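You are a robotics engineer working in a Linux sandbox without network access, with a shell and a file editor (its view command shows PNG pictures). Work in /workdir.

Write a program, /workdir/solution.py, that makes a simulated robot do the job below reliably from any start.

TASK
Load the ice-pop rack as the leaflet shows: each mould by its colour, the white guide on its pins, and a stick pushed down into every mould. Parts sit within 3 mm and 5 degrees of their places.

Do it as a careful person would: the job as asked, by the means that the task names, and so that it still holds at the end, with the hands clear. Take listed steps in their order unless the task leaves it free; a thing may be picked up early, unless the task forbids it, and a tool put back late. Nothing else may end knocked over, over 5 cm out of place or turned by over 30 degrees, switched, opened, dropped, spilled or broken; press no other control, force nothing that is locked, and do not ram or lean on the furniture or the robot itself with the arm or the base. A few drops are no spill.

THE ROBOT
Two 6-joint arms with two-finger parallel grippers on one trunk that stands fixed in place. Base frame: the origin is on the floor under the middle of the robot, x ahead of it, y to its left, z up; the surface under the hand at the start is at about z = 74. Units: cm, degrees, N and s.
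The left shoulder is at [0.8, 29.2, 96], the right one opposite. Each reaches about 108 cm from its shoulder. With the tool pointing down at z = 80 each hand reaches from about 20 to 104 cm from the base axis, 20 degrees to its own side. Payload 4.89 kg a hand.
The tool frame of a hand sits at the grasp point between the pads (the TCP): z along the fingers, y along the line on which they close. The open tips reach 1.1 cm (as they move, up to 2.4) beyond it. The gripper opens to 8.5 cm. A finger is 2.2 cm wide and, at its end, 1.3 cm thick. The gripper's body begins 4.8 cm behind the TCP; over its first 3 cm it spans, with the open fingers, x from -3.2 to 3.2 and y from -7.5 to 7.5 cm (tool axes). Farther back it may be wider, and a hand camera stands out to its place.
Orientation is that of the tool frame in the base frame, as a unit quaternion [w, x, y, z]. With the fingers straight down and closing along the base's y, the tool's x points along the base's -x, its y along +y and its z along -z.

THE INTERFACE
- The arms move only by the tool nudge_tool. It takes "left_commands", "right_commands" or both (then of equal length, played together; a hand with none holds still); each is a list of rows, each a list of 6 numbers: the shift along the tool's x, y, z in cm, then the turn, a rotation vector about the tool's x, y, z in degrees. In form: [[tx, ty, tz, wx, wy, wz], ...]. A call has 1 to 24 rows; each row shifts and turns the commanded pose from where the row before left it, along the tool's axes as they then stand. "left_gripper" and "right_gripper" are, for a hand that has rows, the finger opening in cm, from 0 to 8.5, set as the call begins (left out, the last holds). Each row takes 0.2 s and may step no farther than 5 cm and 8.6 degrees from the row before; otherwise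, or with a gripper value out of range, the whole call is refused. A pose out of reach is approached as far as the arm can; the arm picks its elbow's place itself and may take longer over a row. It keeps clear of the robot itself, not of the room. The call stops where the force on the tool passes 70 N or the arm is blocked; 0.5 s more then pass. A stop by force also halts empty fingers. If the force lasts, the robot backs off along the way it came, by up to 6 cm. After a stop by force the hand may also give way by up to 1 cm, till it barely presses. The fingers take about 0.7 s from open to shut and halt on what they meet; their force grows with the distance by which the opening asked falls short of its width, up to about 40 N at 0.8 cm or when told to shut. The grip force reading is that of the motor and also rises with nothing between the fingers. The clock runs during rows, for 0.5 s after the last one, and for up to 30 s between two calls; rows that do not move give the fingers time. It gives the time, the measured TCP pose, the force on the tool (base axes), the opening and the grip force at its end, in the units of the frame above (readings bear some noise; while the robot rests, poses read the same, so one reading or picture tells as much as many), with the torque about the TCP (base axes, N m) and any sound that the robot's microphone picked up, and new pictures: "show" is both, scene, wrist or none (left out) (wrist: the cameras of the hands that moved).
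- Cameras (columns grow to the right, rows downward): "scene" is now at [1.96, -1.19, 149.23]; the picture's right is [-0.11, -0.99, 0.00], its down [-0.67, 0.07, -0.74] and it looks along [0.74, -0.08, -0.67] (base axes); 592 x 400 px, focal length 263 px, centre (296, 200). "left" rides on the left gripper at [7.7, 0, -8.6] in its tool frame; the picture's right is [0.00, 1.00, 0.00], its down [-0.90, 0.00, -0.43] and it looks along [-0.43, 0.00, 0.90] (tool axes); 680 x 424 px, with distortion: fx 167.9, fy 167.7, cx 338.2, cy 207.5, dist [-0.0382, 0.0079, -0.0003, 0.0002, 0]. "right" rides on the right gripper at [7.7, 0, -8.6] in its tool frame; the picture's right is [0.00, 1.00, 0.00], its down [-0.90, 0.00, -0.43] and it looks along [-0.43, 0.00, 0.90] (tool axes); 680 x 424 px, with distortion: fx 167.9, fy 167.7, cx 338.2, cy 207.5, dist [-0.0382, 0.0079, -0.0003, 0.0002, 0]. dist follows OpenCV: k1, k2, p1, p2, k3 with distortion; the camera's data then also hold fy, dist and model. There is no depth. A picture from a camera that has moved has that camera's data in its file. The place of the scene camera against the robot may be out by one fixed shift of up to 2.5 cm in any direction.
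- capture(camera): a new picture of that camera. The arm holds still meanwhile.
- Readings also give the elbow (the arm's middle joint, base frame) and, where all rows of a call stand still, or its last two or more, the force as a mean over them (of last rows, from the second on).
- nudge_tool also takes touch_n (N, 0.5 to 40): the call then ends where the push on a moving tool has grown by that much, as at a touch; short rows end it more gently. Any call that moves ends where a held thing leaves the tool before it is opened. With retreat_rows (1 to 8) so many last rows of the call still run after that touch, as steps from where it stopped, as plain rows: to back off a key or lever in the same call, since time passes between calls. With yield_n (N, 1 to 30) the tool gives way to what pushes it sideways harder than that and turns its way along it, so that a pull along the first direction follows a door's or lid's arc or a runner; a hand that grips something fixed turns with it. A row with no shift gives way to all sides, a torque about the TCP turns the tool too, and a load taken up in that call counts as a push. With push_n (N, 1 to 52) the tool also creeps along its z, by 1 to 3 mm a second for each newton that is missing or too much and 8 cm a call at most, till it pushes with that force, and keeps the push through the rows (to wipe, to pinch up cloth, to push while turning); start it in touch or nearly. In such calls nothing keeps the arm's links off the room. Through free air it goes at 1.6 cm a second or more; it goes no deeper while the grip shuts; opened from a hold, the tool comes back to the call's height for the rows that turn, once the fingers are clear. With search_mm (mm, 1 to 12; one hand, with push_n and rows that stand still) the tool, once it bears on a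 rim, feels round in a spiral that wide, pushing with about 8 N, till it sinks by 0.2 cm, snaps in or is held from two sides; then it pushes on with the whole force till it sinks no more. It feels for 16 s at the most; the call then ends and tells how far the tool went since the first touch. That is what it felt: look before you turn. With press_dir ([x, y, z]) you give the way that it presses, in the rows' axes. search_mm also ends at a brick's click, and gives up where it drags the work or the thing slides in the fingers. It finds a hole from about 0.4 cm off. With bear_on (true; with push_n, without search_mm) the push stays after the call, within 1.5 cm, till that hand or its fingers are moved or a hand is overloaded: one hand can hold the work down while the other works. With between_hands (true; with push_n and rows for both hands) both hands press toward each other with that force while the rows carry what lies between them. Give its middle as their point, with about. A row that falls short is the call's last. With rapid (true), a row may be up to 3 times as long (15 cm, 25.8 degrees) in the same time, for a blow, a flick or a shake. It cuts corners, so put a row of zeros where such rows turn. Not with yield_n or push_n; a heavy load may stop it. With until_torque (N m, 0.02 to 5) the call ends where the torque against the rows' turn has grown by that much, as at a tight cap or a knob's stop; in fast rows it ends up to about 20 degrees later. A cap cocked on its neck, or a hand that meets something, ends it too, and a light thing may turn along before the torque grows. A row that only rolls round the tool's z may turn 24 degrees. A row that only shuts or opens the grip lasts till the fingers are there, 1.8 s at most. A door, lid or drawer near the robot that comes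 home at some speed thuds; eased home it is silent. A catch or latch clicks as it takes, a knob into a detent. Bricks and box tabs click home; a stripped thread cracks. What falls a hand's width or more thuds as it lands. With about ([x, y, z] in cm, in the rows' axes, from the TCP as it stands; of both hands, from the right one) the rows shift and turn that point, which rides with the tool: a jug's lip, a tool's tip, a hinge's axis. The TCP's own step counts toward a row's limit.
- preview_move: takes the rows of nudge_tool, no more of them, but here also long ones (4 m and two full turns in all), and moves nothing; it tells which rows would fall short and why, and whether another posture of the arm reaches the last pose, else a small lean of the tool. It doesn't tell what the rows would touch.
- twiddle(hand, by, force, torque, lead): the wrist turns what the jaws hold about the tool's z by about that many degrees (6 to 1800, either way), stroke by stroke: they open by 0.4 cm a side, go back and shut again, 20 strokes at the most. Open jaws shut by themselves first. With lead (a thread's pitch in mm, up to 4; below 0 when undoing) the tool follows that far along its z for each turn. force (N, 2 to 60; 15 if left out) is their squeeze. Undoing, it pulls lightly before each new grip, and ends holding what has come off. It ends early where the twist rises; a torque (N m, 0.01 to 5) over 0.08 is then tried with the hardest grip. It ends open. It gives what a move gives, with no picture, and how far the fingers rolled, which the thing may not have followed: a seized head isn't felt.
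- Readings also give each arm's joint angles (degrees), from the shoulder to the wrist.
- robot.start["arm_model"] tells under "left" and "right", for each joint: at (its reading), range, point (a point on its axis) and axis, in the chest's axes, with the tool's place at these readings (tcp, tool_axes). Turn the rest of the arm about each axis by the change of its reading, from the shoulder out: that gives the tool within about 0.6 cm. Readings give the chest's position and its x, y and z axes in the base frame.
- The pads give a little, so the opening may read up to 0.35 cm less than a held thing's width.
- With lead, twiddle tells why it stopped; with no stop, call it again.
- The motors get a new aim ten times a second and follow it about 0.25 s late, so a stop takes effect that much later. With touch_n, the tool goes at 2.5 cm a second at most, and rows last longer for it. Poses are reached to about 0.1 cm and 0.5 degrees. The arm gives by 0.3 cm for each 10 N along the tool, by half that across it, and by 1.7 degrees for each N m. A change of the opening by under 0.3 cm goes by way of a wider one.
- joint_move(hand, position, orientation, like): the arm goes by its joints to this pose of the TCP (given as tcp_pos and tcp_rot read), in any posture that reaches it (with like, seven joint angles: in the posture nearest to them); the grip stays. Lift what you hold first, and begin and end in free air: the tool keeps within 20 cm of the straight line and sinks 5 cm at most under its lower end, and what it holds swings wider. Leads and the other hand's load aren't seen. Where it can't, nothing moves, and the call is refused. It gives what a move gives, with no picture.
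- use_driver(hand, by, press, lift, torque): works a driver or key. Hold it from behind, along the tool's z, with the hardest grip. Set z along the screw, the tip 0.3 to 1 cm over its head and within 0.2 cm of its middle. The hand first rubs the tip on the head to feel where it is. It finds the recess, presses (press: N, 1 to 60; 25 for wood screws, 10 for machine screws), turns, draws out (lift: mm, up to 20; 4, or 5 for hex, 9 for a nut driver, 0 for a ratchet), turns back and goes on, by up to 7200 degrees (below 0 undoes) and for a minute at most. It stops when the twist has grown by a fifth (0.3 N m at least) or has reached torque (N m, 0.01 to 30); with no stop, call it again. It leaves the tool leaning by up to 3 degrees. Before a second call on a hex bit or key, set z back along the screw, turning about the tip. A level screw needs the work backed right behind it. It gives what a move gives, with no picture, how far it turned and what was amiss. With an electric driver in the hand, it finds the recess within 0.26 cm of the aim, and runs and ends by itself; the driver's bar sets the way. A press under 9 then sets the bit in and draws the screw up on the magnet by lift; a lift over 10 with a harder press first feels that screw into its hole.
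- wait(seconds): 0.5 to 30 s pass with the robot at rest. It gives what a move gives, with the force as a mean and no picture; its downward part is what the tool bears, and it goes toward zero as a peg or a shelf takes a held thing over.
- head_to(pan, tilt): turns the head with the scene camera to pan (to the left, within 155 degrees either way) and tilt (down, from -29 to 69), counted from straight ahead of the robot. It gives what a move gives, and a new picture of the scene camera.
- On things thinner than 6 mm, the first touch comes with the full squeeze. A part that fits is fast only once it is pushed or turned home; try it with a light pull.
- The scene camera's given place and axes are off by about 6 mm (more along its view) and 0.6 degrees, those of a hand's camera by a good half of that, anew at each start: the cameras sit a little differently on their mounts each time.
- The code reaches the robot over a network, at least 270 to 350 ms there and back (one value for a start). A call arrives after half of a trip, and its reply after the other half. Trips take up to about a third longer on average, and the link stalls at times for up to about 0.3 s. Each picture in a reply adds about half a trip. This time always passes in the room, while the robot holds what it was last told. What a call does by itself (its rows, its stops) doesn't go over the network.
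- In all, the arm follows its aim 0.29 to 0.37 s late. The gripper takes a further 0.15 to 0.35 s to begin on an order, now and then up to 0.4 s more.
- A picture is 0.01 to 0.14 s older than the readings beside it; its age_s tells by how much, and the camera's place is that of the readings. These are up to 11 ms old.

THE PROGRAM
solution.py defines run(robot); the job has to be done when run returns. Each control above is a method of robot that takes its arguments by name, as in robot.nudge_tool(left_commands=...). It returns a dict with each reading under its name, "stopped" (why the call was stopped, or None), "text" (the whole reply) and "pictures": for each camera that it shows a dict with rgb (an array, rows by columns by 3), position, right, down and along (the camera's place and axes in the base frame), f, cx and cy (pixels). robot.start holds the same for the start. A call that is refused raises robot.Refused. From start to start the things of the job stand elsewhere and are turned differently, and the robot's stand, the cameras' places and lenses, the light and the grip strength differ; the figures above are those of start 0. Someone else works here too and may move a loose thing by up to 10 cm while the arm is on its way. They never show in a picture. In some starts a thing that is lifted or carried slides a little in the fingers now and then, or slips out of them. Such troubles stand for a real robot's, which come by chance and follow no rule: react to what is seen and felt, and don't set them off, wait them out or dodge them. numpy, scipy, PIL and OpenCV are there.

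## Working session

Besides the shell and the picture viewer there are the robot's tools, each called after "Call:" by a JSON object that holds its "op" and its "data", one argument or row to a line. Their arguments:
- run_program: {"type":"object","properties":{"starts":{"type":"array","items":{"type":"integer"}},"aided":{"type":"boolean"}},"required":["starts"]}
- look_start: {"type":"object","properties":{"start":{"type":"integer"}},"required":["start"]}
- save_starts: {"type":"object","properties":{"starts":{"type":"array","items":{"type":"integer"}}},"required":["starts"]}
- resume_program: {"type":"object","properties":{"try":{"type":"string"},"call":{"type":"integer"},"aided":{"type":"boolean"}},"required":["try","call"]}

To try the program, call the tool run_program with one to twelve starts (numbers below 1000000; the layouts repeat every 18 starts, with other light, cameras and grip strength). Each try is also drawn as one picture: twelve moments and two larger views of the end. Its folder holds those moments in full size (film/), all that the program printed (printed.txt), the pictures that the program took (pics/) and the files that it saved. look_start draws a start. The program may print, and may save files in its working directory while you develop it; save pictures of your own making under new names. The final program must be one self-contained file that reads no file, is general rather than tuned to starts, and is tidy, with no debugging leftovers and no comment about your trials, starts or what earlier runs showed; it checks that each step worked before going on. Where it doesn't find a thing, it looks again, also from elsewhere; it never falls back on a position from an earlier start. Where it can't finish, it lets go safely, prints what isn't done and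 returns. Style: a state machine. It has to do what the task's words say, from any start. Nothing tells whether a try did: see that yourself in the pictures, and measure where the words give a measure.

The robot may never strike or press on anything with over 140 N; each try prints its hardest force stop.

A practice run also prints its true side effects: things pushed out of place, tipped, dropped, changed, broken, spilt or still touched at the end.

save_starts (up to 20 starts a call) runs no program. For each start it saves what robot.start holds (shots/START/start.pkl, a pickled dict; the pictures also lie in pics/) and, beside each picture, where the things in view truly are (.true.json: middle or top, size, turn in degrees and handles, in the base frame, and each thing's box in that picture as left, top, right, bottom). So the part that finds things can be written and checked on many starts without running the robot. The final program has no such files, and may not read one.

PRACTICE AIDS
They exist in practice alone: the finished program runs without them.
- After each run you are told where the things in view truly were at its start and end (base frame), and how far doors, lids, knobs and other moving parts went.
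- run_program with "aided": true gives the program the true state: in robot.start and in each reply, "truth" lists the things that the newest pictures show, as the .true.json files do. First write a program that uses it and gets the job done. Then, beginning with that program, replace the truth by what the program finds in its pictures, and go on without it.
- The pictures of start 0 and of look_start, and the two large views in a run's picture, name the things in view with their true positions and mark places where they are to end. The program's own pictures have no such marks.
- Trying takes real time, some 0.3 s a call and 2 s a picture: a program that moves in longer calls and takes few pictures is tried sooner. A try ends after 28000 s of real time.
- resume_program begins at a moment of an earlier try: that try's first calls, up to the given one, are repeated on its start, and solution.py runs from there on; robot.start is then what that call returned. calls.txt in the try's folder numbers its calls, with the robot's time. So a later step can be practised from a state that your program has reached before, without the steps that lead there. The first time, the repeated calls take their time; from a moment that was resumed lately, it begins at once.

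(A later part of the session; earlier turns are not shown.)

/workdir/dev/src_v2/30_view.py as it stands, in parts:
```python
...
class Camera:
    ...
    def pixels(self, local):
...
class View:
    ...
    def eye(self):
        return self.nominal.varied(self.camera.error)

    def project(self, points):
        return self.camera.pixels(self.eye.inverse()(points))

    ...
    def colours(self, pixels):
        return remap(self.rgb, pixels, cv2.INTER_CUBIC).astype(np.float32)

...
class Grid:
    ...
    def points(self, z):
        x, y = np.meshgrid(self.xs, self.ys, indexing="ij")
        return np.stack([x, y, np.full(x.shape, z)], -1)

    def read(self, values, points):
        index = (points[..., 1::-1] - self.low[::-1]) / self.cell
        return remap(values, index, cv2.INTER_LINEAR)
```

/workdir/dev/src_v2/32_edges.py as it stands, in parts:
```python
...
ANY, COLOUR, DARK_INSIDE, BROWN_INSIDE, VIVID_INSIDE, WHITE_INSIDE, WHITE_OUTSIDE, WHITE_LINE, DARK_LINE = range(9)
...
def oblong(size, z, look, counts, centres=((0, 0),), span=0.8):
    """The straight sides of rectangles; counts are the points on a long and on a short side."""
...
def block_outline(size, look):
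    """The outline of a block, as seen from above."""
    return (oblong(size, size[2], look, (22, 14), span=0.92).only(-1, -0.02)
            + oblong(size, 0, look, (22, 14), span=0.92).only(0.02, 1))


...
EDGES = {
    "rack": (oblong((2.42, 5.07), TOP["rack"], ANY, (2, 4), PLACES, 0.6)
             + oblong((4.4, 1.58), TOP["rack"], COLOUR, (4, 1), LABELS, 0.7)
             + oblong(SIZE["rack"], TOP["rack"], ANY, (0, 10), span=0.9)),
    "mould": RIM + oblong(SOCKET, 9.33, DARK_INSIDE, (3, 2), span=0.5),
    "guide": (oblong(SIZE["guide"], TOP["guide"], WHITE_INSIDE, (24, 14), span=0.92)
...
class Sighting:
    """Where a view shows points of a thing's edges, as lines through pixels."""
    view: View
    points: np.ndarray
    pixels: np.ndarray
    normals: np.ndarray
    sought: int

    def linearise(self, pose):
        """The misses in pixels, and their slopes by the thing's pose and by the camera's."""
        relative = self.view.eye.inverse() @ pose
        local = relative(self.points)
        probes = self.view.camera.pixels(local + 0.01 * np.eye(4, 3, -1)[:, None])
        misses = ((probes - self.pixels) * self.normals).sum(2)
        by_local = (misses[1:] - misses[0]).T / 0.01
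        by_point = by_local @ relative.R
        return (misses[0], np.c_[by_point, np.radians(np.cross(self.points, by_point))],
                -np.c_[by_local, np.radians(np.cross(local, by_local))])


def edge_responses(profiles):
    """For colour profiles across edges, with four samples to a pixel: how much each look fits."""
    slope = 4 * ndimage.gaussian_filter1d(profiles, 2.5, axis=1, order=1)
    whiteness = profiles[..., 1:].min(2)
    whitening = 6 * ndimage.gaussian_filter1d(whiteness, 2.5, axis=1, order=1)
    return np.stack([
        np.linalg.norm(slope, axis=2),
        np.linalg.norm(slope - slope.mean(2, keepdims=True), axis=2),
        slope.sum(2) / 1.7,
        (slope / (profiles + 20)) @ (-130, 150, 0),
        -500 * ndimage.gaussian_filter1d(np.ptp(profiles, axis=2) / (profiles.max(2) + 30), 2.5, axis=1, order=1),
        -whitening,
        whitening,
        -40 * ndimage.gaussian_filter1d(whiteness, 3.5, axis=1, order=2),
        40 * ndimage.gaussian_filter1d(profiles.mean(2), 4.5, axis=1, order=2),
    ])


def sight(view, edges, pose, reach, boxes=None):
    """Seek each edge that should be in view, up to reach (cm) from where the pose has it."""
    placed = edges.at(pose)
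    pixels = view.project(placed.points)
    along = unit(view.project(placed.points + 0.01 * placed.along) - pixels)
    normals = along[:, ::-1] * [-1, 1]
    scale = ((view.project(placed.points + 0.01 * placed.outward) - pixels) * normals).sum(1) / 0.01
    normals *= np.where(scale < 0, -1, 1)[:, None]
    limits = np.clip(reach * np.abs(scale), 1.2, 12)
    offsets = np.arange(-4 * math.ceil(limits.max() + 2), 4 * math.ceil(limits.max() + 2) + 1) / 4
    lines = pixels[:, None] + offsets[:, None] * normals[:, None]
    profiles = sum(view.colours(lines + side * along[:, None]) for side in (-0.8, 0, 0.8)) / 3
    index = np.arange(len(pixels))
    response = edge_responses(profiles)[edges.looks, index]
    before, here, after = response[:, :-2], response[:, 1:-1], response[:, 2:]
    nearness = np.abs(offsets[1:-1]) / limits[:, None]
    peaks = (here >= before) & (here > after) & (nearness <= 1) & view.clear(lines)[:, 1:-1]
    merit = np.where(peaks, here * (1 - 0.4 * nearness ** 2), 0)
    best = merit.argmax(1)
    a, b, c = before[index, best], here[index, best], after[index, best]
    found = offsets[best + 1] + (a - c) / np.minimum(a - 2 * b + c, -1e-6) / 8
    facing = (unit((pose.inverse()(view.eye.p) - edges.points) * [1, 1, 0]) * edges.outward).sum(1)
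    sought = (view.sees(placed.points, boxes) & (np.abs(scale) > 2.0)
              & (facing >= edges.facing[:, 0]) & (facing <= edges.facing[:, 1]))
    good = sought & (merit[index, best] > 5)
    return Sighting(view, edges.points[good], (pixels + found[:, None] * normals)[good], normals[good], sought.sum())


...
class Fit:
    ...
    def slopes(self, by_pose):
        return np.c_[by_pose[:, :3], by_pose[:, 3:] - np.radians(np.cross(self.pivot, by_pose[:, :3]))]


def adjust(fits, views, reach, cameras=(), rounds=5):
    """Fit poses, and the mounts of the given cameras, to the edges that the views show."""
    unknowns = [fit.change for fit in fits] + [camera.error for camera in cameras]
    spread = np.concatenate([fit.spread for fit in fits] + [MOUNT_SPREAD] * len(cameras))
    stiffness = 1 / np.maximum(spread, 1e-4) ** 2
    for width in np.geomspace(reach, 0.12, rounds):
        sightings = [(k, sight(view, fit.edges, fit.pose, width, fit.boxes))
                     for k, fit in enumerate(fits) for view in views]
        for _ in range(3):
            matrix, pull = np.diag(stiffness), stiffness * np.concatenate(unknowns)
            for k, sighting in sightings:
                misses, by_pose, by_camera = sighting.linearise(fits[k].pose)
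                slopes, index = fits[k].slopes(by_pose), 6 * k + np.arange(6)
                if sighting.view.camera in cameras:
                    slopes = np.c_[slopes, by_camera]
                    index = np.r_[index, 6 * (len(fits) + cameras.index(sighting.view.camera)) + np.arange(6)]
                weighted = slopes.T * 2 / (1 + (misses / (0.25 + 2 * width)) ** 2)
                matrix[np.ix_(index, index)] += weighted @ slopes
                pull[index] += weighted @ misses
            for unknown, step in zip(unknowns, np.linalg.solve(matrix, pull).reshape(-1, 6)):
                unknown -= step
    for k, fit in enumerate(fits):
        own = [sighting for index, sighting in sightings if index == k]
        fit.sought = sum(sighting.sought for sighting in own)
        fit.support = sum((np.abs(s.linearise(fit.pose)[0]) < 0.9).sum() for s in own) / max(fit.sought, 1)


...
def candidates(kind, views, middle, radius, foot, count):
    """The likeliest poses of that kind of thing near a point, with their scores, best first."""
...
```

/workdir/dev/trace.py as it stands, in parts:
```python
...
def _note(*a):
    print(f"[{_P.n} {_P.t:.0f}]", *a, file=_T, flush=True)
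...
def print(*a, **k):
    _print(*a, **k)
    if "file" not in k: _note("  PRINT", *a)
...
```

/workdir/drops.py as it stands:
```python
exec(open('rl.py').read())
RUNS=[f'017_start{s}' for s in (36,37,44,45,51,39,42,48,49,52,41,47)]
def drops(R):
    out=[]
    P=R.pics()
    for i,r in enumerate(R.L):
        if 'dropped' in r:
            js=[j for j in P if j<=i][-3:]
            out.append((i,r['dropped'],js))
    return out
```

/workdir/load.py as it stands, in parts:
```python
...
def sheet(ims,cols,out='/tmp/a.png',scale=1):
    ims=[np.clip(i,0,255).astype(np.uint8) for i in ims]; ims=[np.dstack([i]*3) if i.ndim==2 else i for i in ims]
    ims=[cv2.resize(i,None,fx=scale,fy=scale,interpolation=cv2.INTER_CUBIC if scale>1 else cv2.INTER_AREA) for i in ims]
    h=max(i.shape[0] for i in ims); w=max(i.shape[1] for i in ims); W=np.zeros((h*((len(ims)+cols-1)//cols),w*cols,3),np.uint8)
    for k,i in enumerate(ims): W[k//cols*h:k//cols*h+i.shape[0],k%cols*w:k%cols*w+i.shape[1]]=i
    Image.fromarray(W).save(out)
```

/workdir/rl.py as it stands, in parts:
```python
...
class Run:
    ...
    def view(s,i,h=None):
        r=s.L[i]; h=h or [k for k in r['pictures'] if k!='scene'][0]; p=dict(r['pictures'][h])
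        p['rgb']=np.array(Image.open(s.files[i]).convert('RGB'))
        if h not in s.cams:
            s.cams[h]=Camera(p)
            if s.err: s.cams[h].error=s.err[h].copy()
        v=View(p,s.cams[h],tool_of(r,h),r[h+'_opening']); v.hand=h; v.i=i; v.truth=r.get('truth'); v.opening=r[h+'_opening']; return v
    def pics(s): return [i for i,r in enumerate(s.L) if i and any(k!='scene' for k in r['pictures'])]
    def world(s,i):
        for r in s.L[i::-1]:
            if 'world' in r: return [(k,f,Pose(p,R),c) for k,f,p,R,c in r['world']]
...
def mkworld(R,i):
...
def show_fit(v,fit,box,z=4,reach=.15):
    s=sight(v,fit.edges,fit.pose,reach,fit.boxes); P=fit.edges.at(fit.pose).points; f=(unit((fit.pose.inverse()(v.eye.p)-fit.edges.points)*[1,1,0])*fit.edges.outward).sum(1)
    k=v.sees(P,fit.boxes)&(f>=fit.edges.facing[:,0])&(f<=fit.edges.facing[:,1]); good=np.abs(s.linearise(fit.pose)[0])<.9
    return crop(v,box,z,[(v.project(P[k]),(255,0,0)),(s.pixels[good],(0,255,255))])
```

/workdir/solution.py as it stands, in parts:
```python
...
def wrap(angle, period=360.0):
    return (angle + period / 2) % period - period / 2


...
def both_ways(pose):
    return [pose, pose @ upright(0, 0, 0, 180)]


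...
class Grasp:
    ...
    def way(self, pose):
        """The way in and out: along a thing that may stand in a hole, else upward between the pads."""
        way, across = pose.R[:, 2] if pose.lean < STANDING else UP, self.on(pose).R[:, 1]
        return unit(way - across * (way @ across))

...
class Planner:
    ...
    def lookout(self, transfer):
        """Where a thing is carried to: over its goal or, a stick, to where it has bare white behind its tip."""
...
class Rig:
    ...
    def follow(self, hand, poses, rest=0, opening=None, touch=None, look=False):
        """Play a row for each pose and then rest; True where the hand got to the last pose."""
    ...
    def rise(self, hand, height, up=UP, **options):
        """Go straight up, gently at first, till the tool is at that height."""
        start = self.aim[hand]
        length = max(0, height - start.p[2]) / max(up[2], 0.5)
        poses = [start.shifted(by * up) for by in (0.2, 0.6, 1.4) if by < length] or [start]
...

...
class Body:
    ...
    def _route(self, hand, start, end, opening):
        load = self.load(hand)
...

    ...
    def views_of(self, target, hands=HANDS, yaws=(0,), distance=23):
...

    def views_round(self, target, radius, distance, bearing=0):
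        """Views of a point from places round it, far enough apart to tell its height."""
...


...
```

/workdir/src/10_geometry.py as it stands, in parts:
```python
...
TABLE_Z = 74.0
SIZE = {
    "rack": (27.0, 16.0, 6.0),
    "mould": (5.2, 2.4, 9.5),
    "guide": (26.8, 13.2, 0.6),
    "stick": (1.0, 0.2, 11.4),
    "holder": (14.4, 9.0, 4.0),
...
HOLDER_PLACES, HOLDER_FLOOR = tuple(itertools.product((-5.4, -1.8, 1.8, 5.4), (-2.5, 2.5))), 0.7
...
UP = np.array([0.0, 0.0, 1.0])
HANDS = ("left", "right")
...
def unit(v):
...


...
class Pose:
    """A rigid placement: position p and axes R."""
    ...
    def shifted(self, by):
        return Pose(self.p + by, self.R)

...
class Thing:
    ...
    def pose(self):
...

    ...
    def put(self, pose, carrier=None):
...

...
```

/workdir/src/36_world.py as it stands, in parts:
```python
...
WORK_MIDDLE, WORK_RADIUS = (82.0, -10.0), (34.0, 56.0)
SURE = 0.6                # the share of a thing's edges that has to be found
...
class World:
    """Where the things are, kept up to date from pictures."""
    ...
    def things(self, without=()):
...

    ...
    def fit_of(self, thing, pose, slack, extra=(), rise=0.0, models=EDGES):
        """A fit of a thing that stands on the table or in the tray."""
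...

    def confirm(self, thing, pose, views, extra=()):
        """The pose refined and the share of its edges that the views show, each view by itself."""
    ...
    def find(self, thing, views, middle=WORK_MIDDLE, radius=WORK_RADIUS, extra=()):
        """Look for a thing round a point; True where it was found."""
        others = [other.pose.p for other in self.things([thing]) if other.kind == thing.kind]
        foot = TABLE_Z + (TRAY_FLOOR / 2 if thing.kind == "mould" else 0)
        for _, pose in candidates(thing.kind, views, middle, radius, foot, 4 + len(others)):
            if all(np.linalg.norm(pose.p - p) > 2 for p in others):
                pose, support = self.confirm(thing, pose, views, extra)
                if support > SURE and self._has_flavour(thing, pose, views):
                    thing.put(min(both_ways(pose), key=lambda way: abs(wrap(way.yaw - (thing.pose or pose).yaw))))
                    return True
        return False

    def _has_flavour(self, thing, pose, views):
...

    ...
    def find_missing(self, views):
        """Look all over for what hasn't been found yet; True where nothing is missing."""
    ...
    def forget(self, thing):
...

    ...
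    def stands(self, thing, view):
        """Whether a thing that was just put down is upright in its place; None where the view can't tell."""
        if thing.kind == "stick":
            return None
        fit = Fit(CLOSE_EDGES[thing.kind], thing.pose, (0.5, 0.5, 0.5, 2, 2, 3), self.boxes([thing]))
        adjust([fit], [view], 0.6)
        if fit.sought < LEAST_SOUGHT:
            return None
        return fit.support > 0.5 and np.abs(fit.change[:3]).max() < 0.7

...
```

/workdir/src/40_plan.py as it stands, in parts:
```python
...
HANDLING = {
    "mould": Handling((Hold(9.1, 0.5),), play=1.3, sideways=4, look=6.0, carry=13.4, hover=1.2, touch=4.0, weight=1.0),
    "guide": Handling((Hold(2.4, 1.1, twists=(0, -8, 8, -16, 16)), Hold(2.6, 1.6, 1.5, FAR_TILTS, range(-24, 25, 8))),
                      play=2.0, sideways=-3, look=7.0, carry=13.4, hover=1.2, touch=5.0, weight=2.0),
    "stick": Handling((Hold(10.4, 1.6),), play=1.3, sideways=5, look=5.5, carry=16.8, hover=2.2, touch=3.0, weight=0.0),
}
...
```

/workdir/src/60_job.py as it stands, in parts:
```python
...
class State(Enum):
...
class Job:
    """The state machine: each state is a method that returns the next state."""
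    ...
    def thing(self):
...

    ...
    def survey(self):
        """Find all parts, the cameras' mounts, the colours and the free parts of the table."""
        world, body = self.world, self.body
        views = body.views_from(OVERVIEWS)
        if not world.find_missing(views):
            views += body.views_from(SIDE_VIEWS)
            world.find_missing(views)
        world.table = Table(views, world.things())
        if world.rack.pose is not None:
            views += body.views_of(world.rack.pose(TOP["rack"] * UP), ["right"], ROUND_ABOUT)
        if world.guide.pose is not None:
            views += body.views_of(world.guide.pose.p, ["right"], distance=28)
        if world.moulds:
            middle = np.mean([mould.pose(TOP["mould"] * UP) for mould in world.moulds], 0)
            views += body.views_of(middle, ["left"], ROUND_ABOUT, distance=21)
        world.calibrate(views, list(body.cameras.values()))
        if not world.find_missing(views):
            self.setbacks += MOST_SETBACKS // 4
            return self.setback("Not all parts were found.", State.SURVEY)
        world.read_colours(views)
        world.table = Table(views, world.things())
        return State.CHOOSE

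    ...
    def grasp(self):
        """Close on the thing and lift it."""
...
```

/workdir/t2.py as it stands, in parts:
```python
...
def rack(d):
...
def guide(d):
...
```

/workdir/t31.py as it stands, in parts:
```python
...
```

View /tmp/a.png

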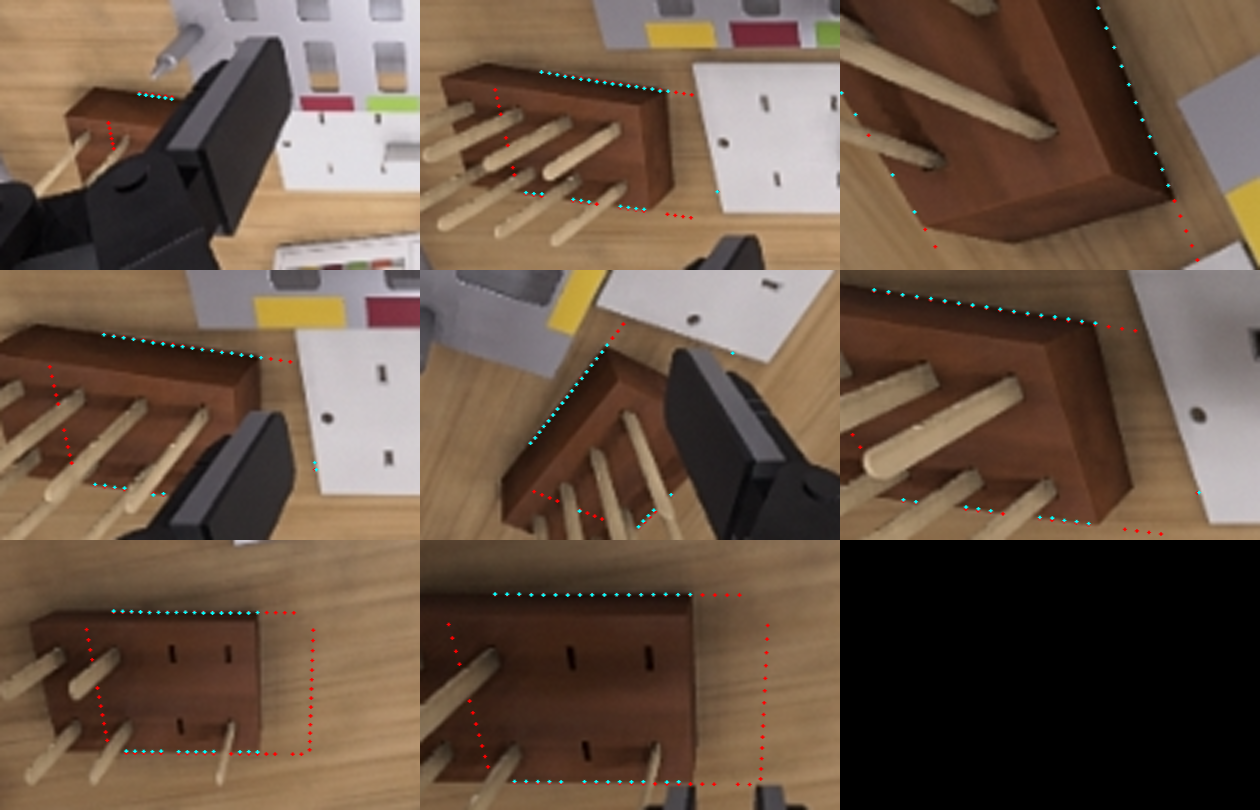

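```bash
cd /workdir && cat > sub.py <<'E'
def sub(path,a,b):
    path='/workdir/'+path; s=open(path).read(); assert s.count(a)==1,(path,a,s.count(a)); open(path,'w').write(s.replace(a,b))
E
python3 - <<'E'
exec(open('/workdir/sub.py').read())
f='src/32_edges.py'
sub(f,'''    """Where a view shows points of a thing's edges, as lines through pixels."""
    view: View
    points: np.ndarray
    pixels: np.ndarray
    normals: np.ndarray
    sought: int
''','''    """Where a view shows points of a thing's edges, as lines through pixels.

    runs tells along which of the thing's axes each edge runs; sought counts those in view by axis.
    """
    view: View
    points: np.ndarray
    pixels: np.ndarray
    normals: np.ndarray
    runs: np.ndarray
    sought: np.ndarray
''')
sub(f,'''    good = sought & (merit[index, best] > 5)
    return Sighting(view, edges.points[good], (pixels + found[:, None] * normals)[good], normals[good], sought.sum())
''','''    good, runs = sought & (merit[index, best] > 5), np.eye(3)[np.abs(edges.along).argmax(1)]
    pixels += found[:, None] * normals
    return Sighting(view, edges.points[good], pixels[good], normals[good], runs[good], runs[sought].sum(0))
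''')
sub(f,'''        own = [sighting for index, sighting in sightings if index == k]
        fit.sought = sum(sighting.sought for sighting in own)
        fit.support = sum((np.abs(s.linearise(fit.pose)[0]) < 0.9).sum() for s in own) / max(fit.sought, 1)
''','''        fit.rate([sighting for index, sighting in sightings if index == k])
''')
sub(f,'''np.radians(np.cross(self.pivot, by_pose[:, :3]))]
''','''np.radians(np.cross(self.pivot, by_pose[:, :3]))]

    def rate(self, sightings):
        """The support is the share of the edges that are found, less where those of one direction fail."""
        sought = sum((s.sought for s in sightings), np.zeros(3))
        found = sum(((np.abs(s.linearise(self.pose)[0]) < 0.9) @ s.runs for s in sightings), np.zeros(3))
        self.sought = int(sought.sum())
        share = found.sum() / max(self.sought, 1)
        self.support = float(min(share, 2 * ((found + 3 * share) / (sought + 3)).min()))
''')
E
grep -n "is False\|is not False" src/*.py; python3 t31.py | cut -c1-700
```

```text
src/60_job.py:81:        if there is not False and math.dist(grasp.on(thing.pose).p, tool.p) < slack:
src/60_job.py:84:        if there is False:
src/60_job.py:201:        if target and self.world.track(target, view) is False:
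src/60_job.py:266:        if self.world.stands(thing, self.body.view(self.hand)) is False:
mould 90 sought [48.  59.9 63. ] support [0.53 0.59 0.7 ] d [0.07 0.12 0.14]
[('14', 154, 63, 0.62, np.float64(0.06)), ('19', 21, 63, 0.6, np.float64(0.03)), ('19', 65, 63, 0.63, np.float64(0.04)), ('19', 84, 63, 0.65, np.float64(0.03)), ('30', 21, 63, 0.68, np.float64(0.07)), ('30', 39, 63, 0.65, np.float64(0.03)), ('30', 77, 63, 0.68, np.float64(0.06)), ('30', 150, 63, 0.57, np.float64(0.11)), ('17', 56, 63, 0.67, np.float64(0.08)), ('17', 93, 63, 0.68, np.float64(0.03)), ('17', 148, 63, 0.63, np.float64(0.09)), ('39', 134, 63, 0.68, np.float64(0.05)), ('42', 20, 63, 0.68, np.float64(0.1)), ('42', 58, 63, 0.65, np.float64(0.14)), ('42', 95, 63, 0.67, np.float64(0.03)), ('42', 114, 63, 0.62, np.float64(0.05)), ('48', 38, 63, 0.63, np.float64(0.06)), ('48', 66, 53, 0
guide 13 sought [81.  83.8 98. ] support [0.04 0.05 0.88] d [0.04 0.34 0.46]
[('17', 168, 99, 0.07, np.float64(0.26)), ('39', 190, 115, 0.62, np.float64(0.07)), ('41', 165, 100, 0.04, np.float64(0.11)), ('47', 174, 97, 0.05, np.float64(0.46))]
stick 71 sought [40. 43. 56.] support [0.48 0.6  0.88] d [0.04 0.1  0.13]
[('17', 199, 65, 0.57, np.float64(0.09)), ('17', 234, 63, 0.67, np.float64(0.06)), ('17', 286, 43, 0.6, np.float64(0.02)), ('39', 208, 62, 0.61, np.float64(0.05)), ('48', 203, 62, 0.68, np.float64(0.01)), ('48', 284, 60, 0.57, np.float64(0.03)), ('49', 288, 63, 0.62, np.float64(0.03)), ('52', 230, 63, 0.48, np.float64(0.06)), ('52', 257, 62, 0.69, np.float64(0.01))]
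```

```bash
cd /workdir && grep -E " (track|stands|track_held|track_tip) [a-z ]+ (False|None)" runs/018_*/trace.txt runs/013_start{14,19,30}/trace.txt runs/017_start{39,42,48,49,52,41,47}/trace.txt | grep -v "stands stick None" | grep -v start65 | cut -c6-150 | awk '{print}' | head -50; grep -h "track rack" runs/018_*/trace.txt | awk '{split($6,a,"/"); print $5, int(a[1]*10)}' | sort | uniq -c;  grep -h "stands" runs/018_*/trace.txt | grep -v "stick" | sed 's/[a-z]* mould/mould/' | awk '{split($6,a,"/"); print $4, $5, int(a[1]*10)}' | sort | uniq -c
```

```text
018_start54/trace.txt:[161 483]   stands pineapple mould False 0.86/63 d[-0.34  0.01 -0.78 -0.07 -0.75 -0.44] 
018_start54/trace.txt:[203 597]   track rack None 1.00/43 d[ 0.   -0.02  0.    0.    0.   -0.01] 
018_start54/trace.txt:[205 600]   track rack None 1.00/43 d[ 0.   -0.03 -0.   -0.   -0.   -0.01] 
018_start55/trace.txt:[174 527]   track rack None 0.96/48 d[-0.01 -0.03 -0.   -0.    0.   -0.03] 
018_start55/trace.txt:[176 534]   track rack None 1.00/44 d[-0.01 -0.04 -0.   -0.    0.    0.02] 
018_start56/trace.txt:[192 561]   track rack None 1.00/44 d[ 0.    0.01 -0.   -0.    0.   -0.  ] 
018_start56/trace.txt:[208 597]   track stick False 0.46/65 d[ 0.05  0.03 -0.    0.   -0.   -0.45] 
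018_start56/trace.txt:[279 789]   track stick False 0.49/70 d[ 0.04  0.03 -0.    0.   -0.   -0.17] 
018_start57/trace.txt:[196 580]   track guide False 0.13/124 d[ 0.2   0.07 -0.    0.    0.    0.71] 
018_start57/trace.txt:[199 587]   track guide False 0.16/116 d[ 0.01  0.15  0.   -0.   -0.    0.03] 
018_start58/trace.txt:[178 544]   track rack None 1.00/44 d[-0.   -0.01  0.    0.    0.    0.05] 
018_start59/trace.txt:[182 514]   track rack None 1.00/42 d[ 0.1  -0.08 -0.   -0.    0.    0.04] 
018_start59/trace.txt:[184 517]   track rack None 1.00/42 d[ 0.11 -0.06 -0.   -0.    0.    0.  ] 
018_start60/trace.txt:[174 530]   track rack None 0.98/47 d[ 0.09 -0.01 -0.   -0.    0.   -0.03] 
018_start61/trace.txt:[175 510]   track rack None 1.00/42 d[ 0.03 -0.06 -0.   -0.    0.   -0.07] 
018_start61/trace.txt:[177 513]   track rack None 1.00/42 d[ 0.02 -0.07 -0.   -0.    0.   -0.06] 
018_start62/trace.txt:[177 530]   track rack None 1.00/42 d[ 0.01 -0.02 -0.   -0.   -0.    0.02] 
018_start62/trace.txt:[290 828]   track stick False 0.46/71 d[-0.11  0.1   0.   -0.   -0.    0.79] 
018_start62/trace.txt:[291 831]   track stick False 0.45/71 d[-0.03  0.07  0.   -0.   -0.    0.24] 
018_start63/trace.txt:[175 514]   track rack None 1.00/42 d[-0.05 -0.01 -0.   -0.    0.    0.02] 
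018_start63/trace.txt:[177 517]   track rack None 1.00/42 d[-0.08 -0.01 -0.   -0.   -0.   -0.01] 
013_start14/trace.txt:[194 552]   track rack None 0.00/0 d[0. 0. 0. 0. 0. 0.] err [-0.07  0.06 -0.  ] lean 0.0/0 dyaw -0.3
013_start14/trace.txt:[196 555]   track rack None 0.00/0 d[0. 0. 0. 0. 0. 0.] err [-0.07  0.06 -0.  ] lean 0.0/0 dyaw -0.3
013_start19/trace.txt:[179 520]   track rack None 1.00/44 d[ 0.01 -0.01  0.    0.   -0.   -0.02] err [-0.07  0.02 -0.  ] lean 0.0/0 dyaw 0.3
013_start30/trace.txt:[174 522]   track rack None 1.00/42 d[-0.   -0.   -0.   -0.    0.   -0.11] err [-0.07  0.01 -0.  ] lean 0.0/0 dyaw 0.2
017_start48/trace.txt:[184 544]   track rack None 0.98/42 d[ 0.07  0.06 -0.   -0.    0.   -0.05] err [ 0.05 -0.   -0.  ] lean 0.0/0 dyaw 0.1
017_start48/trace.txt:[186 548]   track rack None 1.00/42 d[ 0.09  0.07 -0.   -0.    0.   -0.06] err [ 0.05 -0.   -0.  ] lean 0.0/0 dyaw 0.1
017_start48/trace.txt:[237 687]   track stick False 0.47/68 d[-0.02  0.07 -0.   -0.   -0.   -0.04] err [-0.01 -0.08 -0.  ] lean 0.0/2 dyaw -0.3
017_start48/trace.txt:[279 806]   track stick False 0.44/72 d[ 0.11  0.06 -0.   -0.    0.   -0.01] err [-1.09 -6.3  -3.2 ] lean 0.0/21 dyaw -0.3
017_start49/trace.txt:[175 513]   track rack None 1.00/42 d[ 0.05  0.07 -0.   -0.    0.   -0.  ] err [-0.   -0.05 -0.  ] lean 0.0/0 dyaw 0.1
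017_start52/trace.txt:[189 538]   track rack None 0.98/48 d[ 0.05 -0.07 -0.   -0.    0.   -0.03] err [-0.03  0.04 -0.  ] lean 0.0/0 dyaw 0.3
017_start52/trace.txt:[191 545]   track rack None 0.98/47 d[ 0.04 -0.06 -0.   -0.    0.   -0.05] err [-0.03  0.04 -0.  ] lean 0.0/0 dyaw 0.3
     14 None 10
      2 None 9
     19 True 10
      8 True 8
    271 True 9
      5 guide True 10
      1 guide True 6
      1 guide True 8
      6 guide True 9
      1 mould False 8
     48 mould True 10
      1 mould True 5
     11 mould True 8
     37 mould True 9
```

```bash
cd /workdir && python3 - <<'E'
exec(open('/workdir/rl.py').read())
ims=[]
for run,j in (('018_start56',208),('018_start56',279),('018_start62',290),('018_start62',291),('017_start48',237),('017_start52',229)):
    R=Run(run); w=mkworld(R,j+1); v=R.view(j); c=w.holder.pose.p+2*UP; p=v.project(np.array([c]))[0].round().astype(int)
    p=np.clip(p,[105,75],[680-105,424-75]); f=w.fit_of(w.holder,w.holder.pose,.5); adjust([f],[v],.6); print(f.support)
    ims.append(show_fit(v,f,(p[0]-105,p[1]-75,p[0]+105,p[1]+75),2))
sheet(ims,3)
E
```

```text
0.46875
0.49295774647887325
0.4647887323943662
0.4507042253521127
0.463768115942029
0.42857142857142855
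```

View /tmp/a.png

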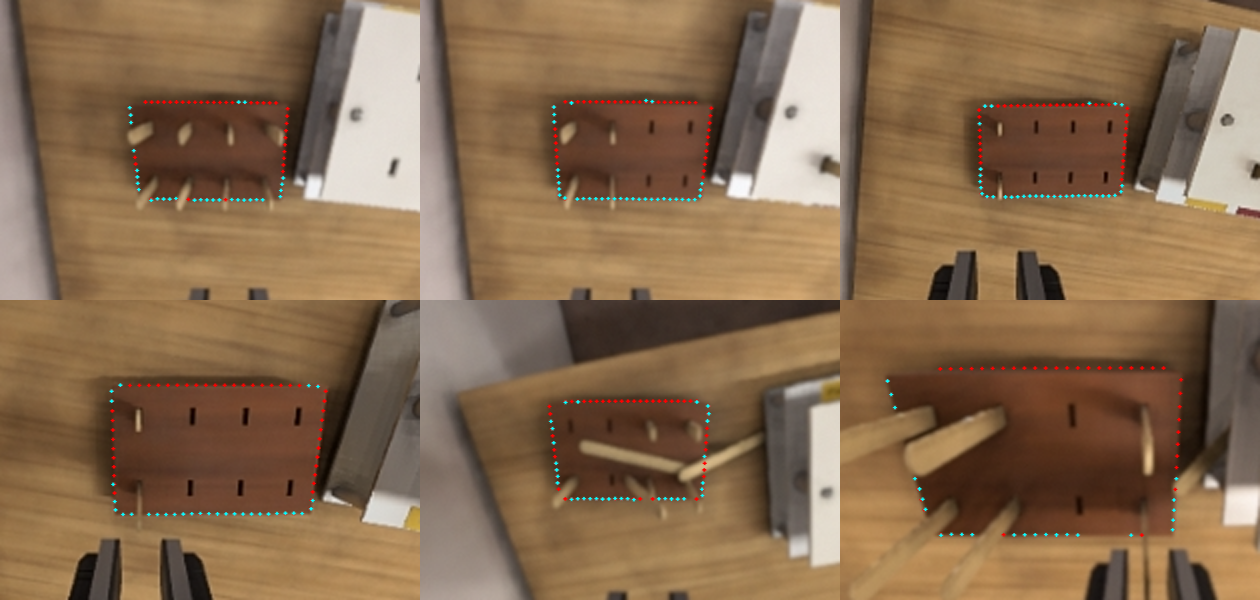

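```bash
cd /workdir && python3 - <<'E'
exec(open('/workdir/rl.py').read())
for run,j in (('018_start56',208),('018_start62',291)):
    R=Run(run); w=mkworld(R,j+1); v=R.view(j); P=w.holder.pose
    for name,pt,out in (('y+',(0,4.5,4),(0,1,0)),('y-',(0,-4.5,4),(0,-1,0)),('x+',(7.2,0,4),(1,0,0)),('x-',(-7.2,0,4),(-1,0,0))):
        a=v.project(P([pt])); n=unit(v.project(P([np.add(pt,np.array(out)*.1)]))-a); offs=np.arange(-24,25)/4
        al=n[:,::-1]*[-1,1]
        prof=sum(v.colours((a+offs[:,None]*n+s*al)[None]) for s in (-.8,0,.8))/3
        print(name,prof[0,::8].round().astype(int).tolist(),edge_responses(prof)[BROWN_INSIDE,0,8:-8:4].round(1))
E
```

```text
y+ [[81, 49, 32], [87, 53, 36], [91, 56, 40], [86, 56, 40], [69, 48, 31], [74, 55, 36], [102, 77, 54]] [0.2 0.8 2.8 3.1 1.9 1.9 4.7 3.9 2.7]
y- [[98, 62, 45], [100, 64, 45], [98, 64, 45], [115, 83, 57], [140, 110, 77], [136, 106, 73], [139, 108, 73]] [ 1.6  1.7  2.9  7.   9.4  5.8  1.4 -0.7 -1. ]
x+ [[99, 65, 47], [95, 62, 45], [91, 59, 44], [70, 46, 33], [42, 30, 19], [39, 29, 20], [26, 18, 12]] [-1.6 -0.   2.4  1.2 -2.   2.   4.3  1.6 -1.9]
x- [[87, 54, 35], [88, 55, 37], [86, 54, 36], [81, 54, 36], [80, 57, 36], [85, 63, 40], [96, 71, 46]] [1.3 0.5 1.7 3.1 4.  4.  2.7 1.6 1.1]
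y+ [[112, 71, 49], [111, 70, 48], [110, 70, 49], [100, 67, 45], [70, 48, 29], [79, 57, 34], [119, 91, 62]] [-0.4  0.2  2.2  2.7 -2.   0.6  5.9  3.5  2.9]
y- [[112, 71, 49], [111, 71, 51], [106, 69, 48], [127, 94, 65], [137, 107, 73], [133, 101, 67], [146, 113, 74]] [ 1.2  0.8  2.2 10.1 10.2  3.6 -1.3 -2.1 -0.6]
x+ [[108, 67, 47], [110, 70, 49], [107, 68, 47], [93, 61, 43], [41, 26, 13], [38, 27, 17], [19, 10, 3]] [ 1.1 -0.1  1.5  1.8 -5.6 -5.   9.4  3.9 -3.5]
x- [[86, 53, 35], [86, 54, 35], [85, 53, 36], [70, 45, 28], [59, 41, 23], [63, 43, 24], [68, 48, 28]] [-0.4  0.4  1.7  1.6 -0.   3.9  3.  -0.1 -0.3]
```

```bash
cd /workdir && cat > t32.py <<'E'
exec(open('/workdir/drops.py').read())
S=SIZE['holder']
V={'brown':EDGES['holder'],'any':block_outline(S,ANY),'top':oblong(S,S[2],ANY,(22,14),span=.92),
   'top+slots':oblong(S,S[2],ANY,(22,14),span=.92)+oblong((0,1.1),S[2],DARK_LINE,(0,2),HOLDER_PLACES,.4)}
res=collections.defaultdict(list)
for run in ['013_start14','013_start19','013_start30','013_start17','017_start48','017_start49','017_start52','018_start56','018_start62','018_start65']:
    R=Run(run)
    for i,r in enumerate(R.L):
        kw=r['call'][1]
        for h in HANDS:
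            if kw.get(h+'_gripper')==0.0 and R.L[i-1]['pictures']:
                w=mkworld(R,i-1); v=R.view(i-1)
                t=min([t for t in w.things() if t.kind in HANDLING],key=lambda t:np.linalg.norm(t.pose(HANDLING[t.kind].holds[0].grip*UP)-v.tool.p))
                if t.kind!='stick' or t.carrier is not w.holder: continue
                T=[np.array(x['centre']) for x in v.truth or [] if x['name']=='ice-pop stick' and x['tilt']<3 and abs(x['centre'][2]-80.4)<.2]
                for j in [j for j in R.pics() if j<i][-3:]:
                    v=R.view(j)
                    for name,E in V.items():
                        out=[]
                        for sh in ((0.2,.2,0),(3.6,0,0),(1.5,0,0),(0,1.5,0)):
                            fit=w.fit_of(w.holder,w.holder.pose@Pose(sh),.5,models={'holder':E}); adjust([fit],[v],.6); out.append(fit.support)
                            if sh[0]==.2:
                                C=fit.pose([(x,y,6.4) for x,y in HOLDER_PLACES]); e=np.mean([min(C-c,key=np.linalg.norm) for c in T],0)[:2] if T else [np.nan]*2
                        if run[-2:]!='65': res[name].append(out+[np.linalg.norm(e)])
for k,L in res.items():
    L=np.array(L); print(k,len(L),'right',np.percentile(L[:,0],[0,2,10,50]),'wrong max',L[:,1:4].max(0),np.percentile(L[:,1:4],95,axis=0),'err',np.nanpercentile(L[:,4],[50,90,100]))
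E
python3 t32.py
```

```text
brown 213 right [0.45 0.49 0.62 0.82] wrong max [0.54 0.73 0.34] [0.38 0.63 0.17] err [0.07 0.14 0.33]
any 213 right [0.33 0.5  0.63 0.88] wrong max [0.73 0.87 0.93] [0.6  0.76 0.7 ] err [0.08 0.44 0.73]
top 213 right [0.5  0.58 0.73 0.9 ] wrong max [0.79 0.85 0.75] [0.63 0.79 0.66] err [0.07 0.13 0.63]
top+slots 213 right [0.42 0.5  0.71 0.83] wrong max [0.82 0.76 0.68] [0.74 0.65 0.57] err [0.06 0.12 0.63]
```

```bash
cd /workdir && cat > t33.py <<'E'
exec(open('/workdir/drops.py').read())
S=SIZE['holder']
old=edge_responses
def mk(sig,thr,mix):
    def f(profiles):
        r=old(profiles)
        lb=np.log((profiles[...,1]+10)/(profiles[...,0]+10))
        gate=np.clip(4*ndimage.gaussian_filter1d(lb,sig,axis=1,order=1)/thr-0.3,0,1)
        r[BROWN_INSIDE]=gate*(mix*r[ANY]+np.maximum(r[BROWN_INSIDE],0)); return r
    return f
top=oblong(S,S[2],BROWN_INSIDE,(22,14),span=.92)
V={'old':(EDGES['holder'],old),'a':(EDGES['holder'],mk(8,.012,1)),'b':(EDGES['holder'],mk(8,.02,1)),'c':(EDGES['holder'],mk(6,.012,.5)),'d':(EDGES['holder'],mk(8,.008,1))}
res=collections.defaultdict(list)
for run in ['013_start14','013_start19','013_start30','013_start17','017_start48','017_start49','017_start52','018_start56','018_start62']:
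    R=Run(run)
    for i,r in enumerate(R.L):
        kw=r['call'][1]
        for h in HANDS:
            if kw.get(h+'_gripper')==0.0 and R.L[i-1]['pictures']:
                w=mkworld(R,i-1); v=R.view(i-1)
                t=min([t for t in w.things() if t.kind in HANDLING],key=lambda t:np.linalg.norm(t.pose(HANDLING[t.kind].holds[0].grip*UP)-v.tool.p))
                if t.kind!='stick' or t.carrier is not w.holder: continue
                T=[np.array(x['centre']) for x in v.truth or [] if x['name']=='ice-pop stick' and x['tilt']<3 and abs(x['centre'][2]-80.4)<.2]
                for j in [j for j in R.pics() if j<i][-3:]:
                    v=R.view(j)
                    for name,(E,edge_responses) in V.items():
                        out=[]
                        for sh in ((0.2,.2,0),(3.6,0,0),(1.5,0,0),(0,1.5,0)):
                            fit=w.fit_of(w.holder,w.holder.pose@Pose(sh),.5,models={'holder':E}); adjust([fit],[v],.6); out.append(fit.support*(sh[0]==.2 or math.dist(fit.pose.p,w.holder.pose.p)>.5))
                            if sh[0]==.2:
                                C=fit.pose([(x,y,6.4) for x,y in HOLDER_PLACES]); e=np.mean([min(C-c,key=np.linalg.norm) for c in T],0)[:2] if T else [np.nan]*2
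                        res[name].append(out+[np.linalg.norm(e)])
for k,L in res.items():
    L=np.array(L); print(k,len(L),'right',np.percentile(L[:,0],[0,2,10,50]),'wrong max',L[:,1:4].max(0),np.percentile(L[:,1:4],95,axis=0),'err',np.nanpercentile(L[:,4],[50,90,100]))
E
python3 t33.py
```

```text
old 213 right [0.45 0.49 0.62 0.82] wrong max [0.54 0.73 0.34] [0.38 0.63 0.17] err [0.07 0.14 0.33]
a 213 right [0.51 0.68 0.78 0.92] wrong max [0.72 0.81 0.63] [0.43 0.71 0.4 ] err [0.07 0.16 0.45]
b 213 right [0.67 0.72 0.81 0.91] wrong max [0.58 0.79 0.5 ] [0.41 0.7  0.21] err [0.07 0.12 0.52]
c 213 right [0.56 0.72 0.82 0.92] wrong max [0.57 0.8  0.62] [0.41 0.68 0.35] err [0.07 0.12 0.38]
d 213 right [0.47 0.63 0.79 0.92] wrong max [0.75 0.81 0.67] [0.42 0.71 0.5 ] err [0.07 0.17 0.51]
```

```bash
cd /workdir && python3 - <<'E'
exec(open('/workdir/sub.py').read())
f='src/32_edges.py'
sub(f,'''    return np.stack([
        np.linalg.norm(slope, axis=2),''','''    strength = np.linalg.norm(slope, axis=2)
    browning = ndimage.gaussian_filter1d(np.log((profiles[..., 0] + 10) / (profiles[..., 1] + 10)), 8, axis=1, order=1)
    return np.stack([
        strength,''')
sub(f,'''        (slope / (profiles + 20)) @ (-130, 150, 0),
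''','''        np.clip(-200 * browning - 0.3, 0, 1) * (strength + np.maximum((slope / (profiles + 20)) @ (-130, 150, 0), 0)),
''')
sub('src/36_world.py','return fit.support > 0.5 and np.abs(fit.change[:3]).max() < 0.7','return bool(fit.support > 0.5 and (np.abs(fit.change[:3]) < (0.7, 0.7, 1.2)).all())')
E
cat > t34.py <<'E'
exec(open('/workdir/drops.py').read())
for run in sorted(glob.glob('runs/018_*')+glob.glob('runs/013_*')+glob.glob('runs/017_start4*'))[int(sys.argv[1])::2]:
    R=Run(run); R.err=None; views=[R.view(j) for j in R.pics()[:4]]
    i0=next(i for i,r in enumerate(R.L) if 'world' in r); w0=mkworld(R,i0); true=mkworld(R,len(R.L)-1).holder.pose
    if run[-2:]=='65': true=true.shifted([-.55,-3.55,0])
    w=World(); w.rack.put(w0.rack.pose); w.guide.put(w0.guide.pose)
    out=[]
    for sc,p in candidates('holder',views,WORK_MIDDLE,WORK_RADIUS,TABLE_Z,3):
        q,s=w.confirm(w.holder,p,views); out.append(f'{math.dist(p.p,true.p):.1f}>{math.dist(q.p,true.p):.1f}:{s:.2f}')
    print(run[-2:],out)
E
(python3 t34.py 0 > /tmp/o0 & python3 t34.py 1 > /tmp/o1; wait; cat /tmp/o0 /tmp/o1)
```

```text
14 ['0.7>0.3:0.88', '3.0>3.0:0.11', '1.7>0.3:0.71']
19 ['1.1>0.5:0.85', '2.8>2.1:0.25', '2.0>0.5:0.70']
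22 ['0.3>0.1:0.62', '2.5>2.6:0.31', '2.3>0.1:0.64']
41 ['0.5>0.4:0.87', '2.1>0.4:0.84', '2.9>0.6:0.40']
44 ['0.2>0.2:0.89', '2.4>1.6:0.64', '2.4>0.2:0.67']
47 ['1.0>0.2:0.75', '3.3>2.3:0.52', '1.5>0.2:0.85']
49 ['0.3>0.3:0.90', '2.5>2.4:0.27', '2.4>0.6:0.52']
55 ['1.2>0.1:0.79', '1.2>0.1:0.73', '98.1>97.0:0.14']
57 ['0.9>0.8:0.70', '1.8>0.9:0.79', '2.0>0.7:0.55']
59 ['0.7>0.2:0.74', '2.6>0.0:0.38', '3.0>0.3:0.56']
61 ['0.7>0.3:0.91', '1.9>0.3:0.75', '2.0>1.2:0.38']
63 ['0.4>0.3:0.80', '2.5>1.7:0.25', '2.4>0.2:0.60']
65 ['1.3>2.8:0.62', '1.4>0.8:0.81', '3.9>3.3:0.59']
17 ['0.4>0.4:0.93', '2.7>2.0:0.60', '2.1>0.6:0.47']
21 ['1.0>0.4:0.82', '1.4>0.4:0.83', '2.7>0.4:0.81']
30 ['1.4>0.6:0.83', '1.4>0.5:0.87', '3.4>3.1:0.24']
42 ['0.5>0.3:0.82', '2.6>0.3:0.64', '1.9>0.3:0.67']
45 ['0.8>0.4:0.84', '1.7>0.5:0.59', '3.8>2.5:0.28']
48 ['1.3>0.4:0.75', '94.8>96.7:0.43', '1.8>0.5:0.70']
54 ['0.8>0.3:0.86', '1.7>2.3:0.67', '3.2>1.9:0.25']
56 ['1.1>0.4:0.78', '2.2>0.4:0.74', '2.9>2.8:0.26']
58 ['0.6>0.3:0.81', '2.9>0.4:0.54', '1.9>0.3:0.83']
60 ['0.4>0.2:0.88', '2.5>0.6:0.38', '2.0>0.2:0.71']
62 ['1.8>0.6:0.46', '0.8>0.6:0.83', '3.2>1.0:0.43']
64 ['1.5>0.4:0.73', '2.0>0.4:0.85', '1.1>0.4:0.86']
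```

```bash
cd /workdir && python3 - <<'E'
exec(open('/workdir/sub.py').read())
sub('src/36_world.py','''        for _, pose in candidates(thing.kind, views, middle, radius, foot, 4 + len(others)):
            if all(np.linalg.norm(pose.p - p) > 2 for p in others):
                pose, support = self.confirm(thing, pose, views, extra)
                if support > SURE and self._has_flavour(thing, pose, views):
                    thing.put(min(both_ways(pose), key=lambda way: abs(wrap(way.yaw - (thing.pose or pose).yaw))))
                    return True
        return False
''','''        poses = [pose for _, pose in candidates(thing.kind, views, middle, radius, foot, 3 + len(others))
                 if all(math.dist(pose.p, p) > 2 for p in others)]
        for pose, support in sorted((self.confirm(thing, pose, views, extra) for pose in poses), key=lambda f: -f[1]):
            if support > SURE and self._has_flavour(thing, pose, views):
                last = self.missing.get(thing, pose)
                thing.put(min(both_ways(pose), key=lambda way: abs(wrap(way.yaw - last.yaw))))
                return True
        return False
''')
sub('src/60_job.py','''        if world.guide.pose is not None:
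            views += body.views_of(world.guide.pose.p, ["right"], distance=28)
''','''        for thing in (world.guide, world.holder):
            views += body.views_of(thing.pose.p, ["right"], distance=28) if thing.pose else []
''')
E
cat > dev/drop2.py <<'E'

# ---- experiment: let some things go at random moments and photograph where they land
def _drop_run(self):
    rng = np.random.default_rng(int(abs(self.rig.pose("left").p.sum() * 1000 + self.body.cameras["left"].focal[0] * 1000)))
    self.survey(); w = self.world
    gone, count, seen = [], collections.Counter(), []
    drop = {"mould": {int(rng.integers(0, 3)), int(rng.integers(3, 6)), 7}, "guide": set(), "stick": {0, 2, 4, 6}}
    steps_left = w.steps_left
    w.steps_left = lambda: [s for s in ([t for t in step if t not in gone] for step in steps_left()) if s]
    state = State.CHOOSE
    while state is not State.DONE:
        if state is State.SEARCH and all(t.kind in ("mould", "stick") for t in w.missing):
            for t in list(w.missing):
                gone.append(t); last = w.missing.pop(t); n0 = _P.n
                self.body.views_round(last.p * [1, 1, 0] + (TABLE_Z + 4) * UP, 13, 27)
                n1 = _P.n
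                known = [x.pose(SIZE[x.kind][2] / 2 * UP) for x in w.things() if x.kind == t.kind] + seen
                T = [x for r in _LOG[n0 + 1:] for x in r.get("truth") or [] if x["name"].endswith(t.kind) and t.flavour in x["name"]
                     and all(math.dist(x["centre"], k) > 1.3 for k in known)]
                if T:
                    c = np.array(T[-1]["centre"]); seen.append(c)
                    if c[2] > 70: self.body.views_round(c, 10, 21, 45)
                _LOG[-1]["dropped"] = (t.kind, t.flavour, last.p, n0, n1, T and T[-1]); _note("DROPPED", t.name, last.p, T and (T[-1]["centre"], T[-1]["tilt"]))
            state = State.CHOOSE
        if state is State.TURN_BACK and self.thing.kind == "guide": return
        if self.setbacks > 12: return
        if state is State.CARRY and self.transfer.tries == 0:
            count[self.thing.kind] += 1
            if count[self.thing.kind] - 1 in drop[self.thing.kind]:
                h, end = self.hand, self.planner.lookout(self.transfer)
                route = self.body._route(h, self.rig.aim[h], end, self.transfer.grasp.width) or []
                k = int(np.clip(rng.uniform(-0.5, 1.3), 0, 1) * len(route))
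                if k: self.rig.follow(h, route[:k])
                here = self.rig.pose(h) @ self.thing.local
                self.rig.follow(h, route[k:k + 3], rest=2, opening=self.transfer.grasp.width + 0.5)
                self.thing.put(here); w.forget(self.thing); self.rig.rise(h, self.rig.aim[h].p[2] + 3)
                state = State.CHOOSE
        state = getattr(self, state.value)()
Job.run = _drop_run
E
./build.sh dev/trace.py dev/drop2.py; python3 -m pyflakes solution.py 2>/dev/null | head; python3 tplan2.py 14 2>&1 | tail -2; cat > t35.py <<'E'
exec(open('/workdir/drops.py').read())
R=Run('018_start65'); R.err=None; views=[R.view(j) for j in R.pics()[:4]]
w=World(); t=time.time(); print(w.find_missing(views),time.time()-t,w.holder.pose.p)
E
python3 t35.py
```

```text
1826 solution.py
14 p:lF-0/-0=4.0>>[78.  0.][12,8] g:rL-30/168=10.8[32,6] s:rL20/86=7.5[20,20] s:rL20/86=8.1[20,20] s:rL25/86=7.8[20,20] 12.8
True 13.767564058303833 [ 92.81 -50.19  74.  ]
```

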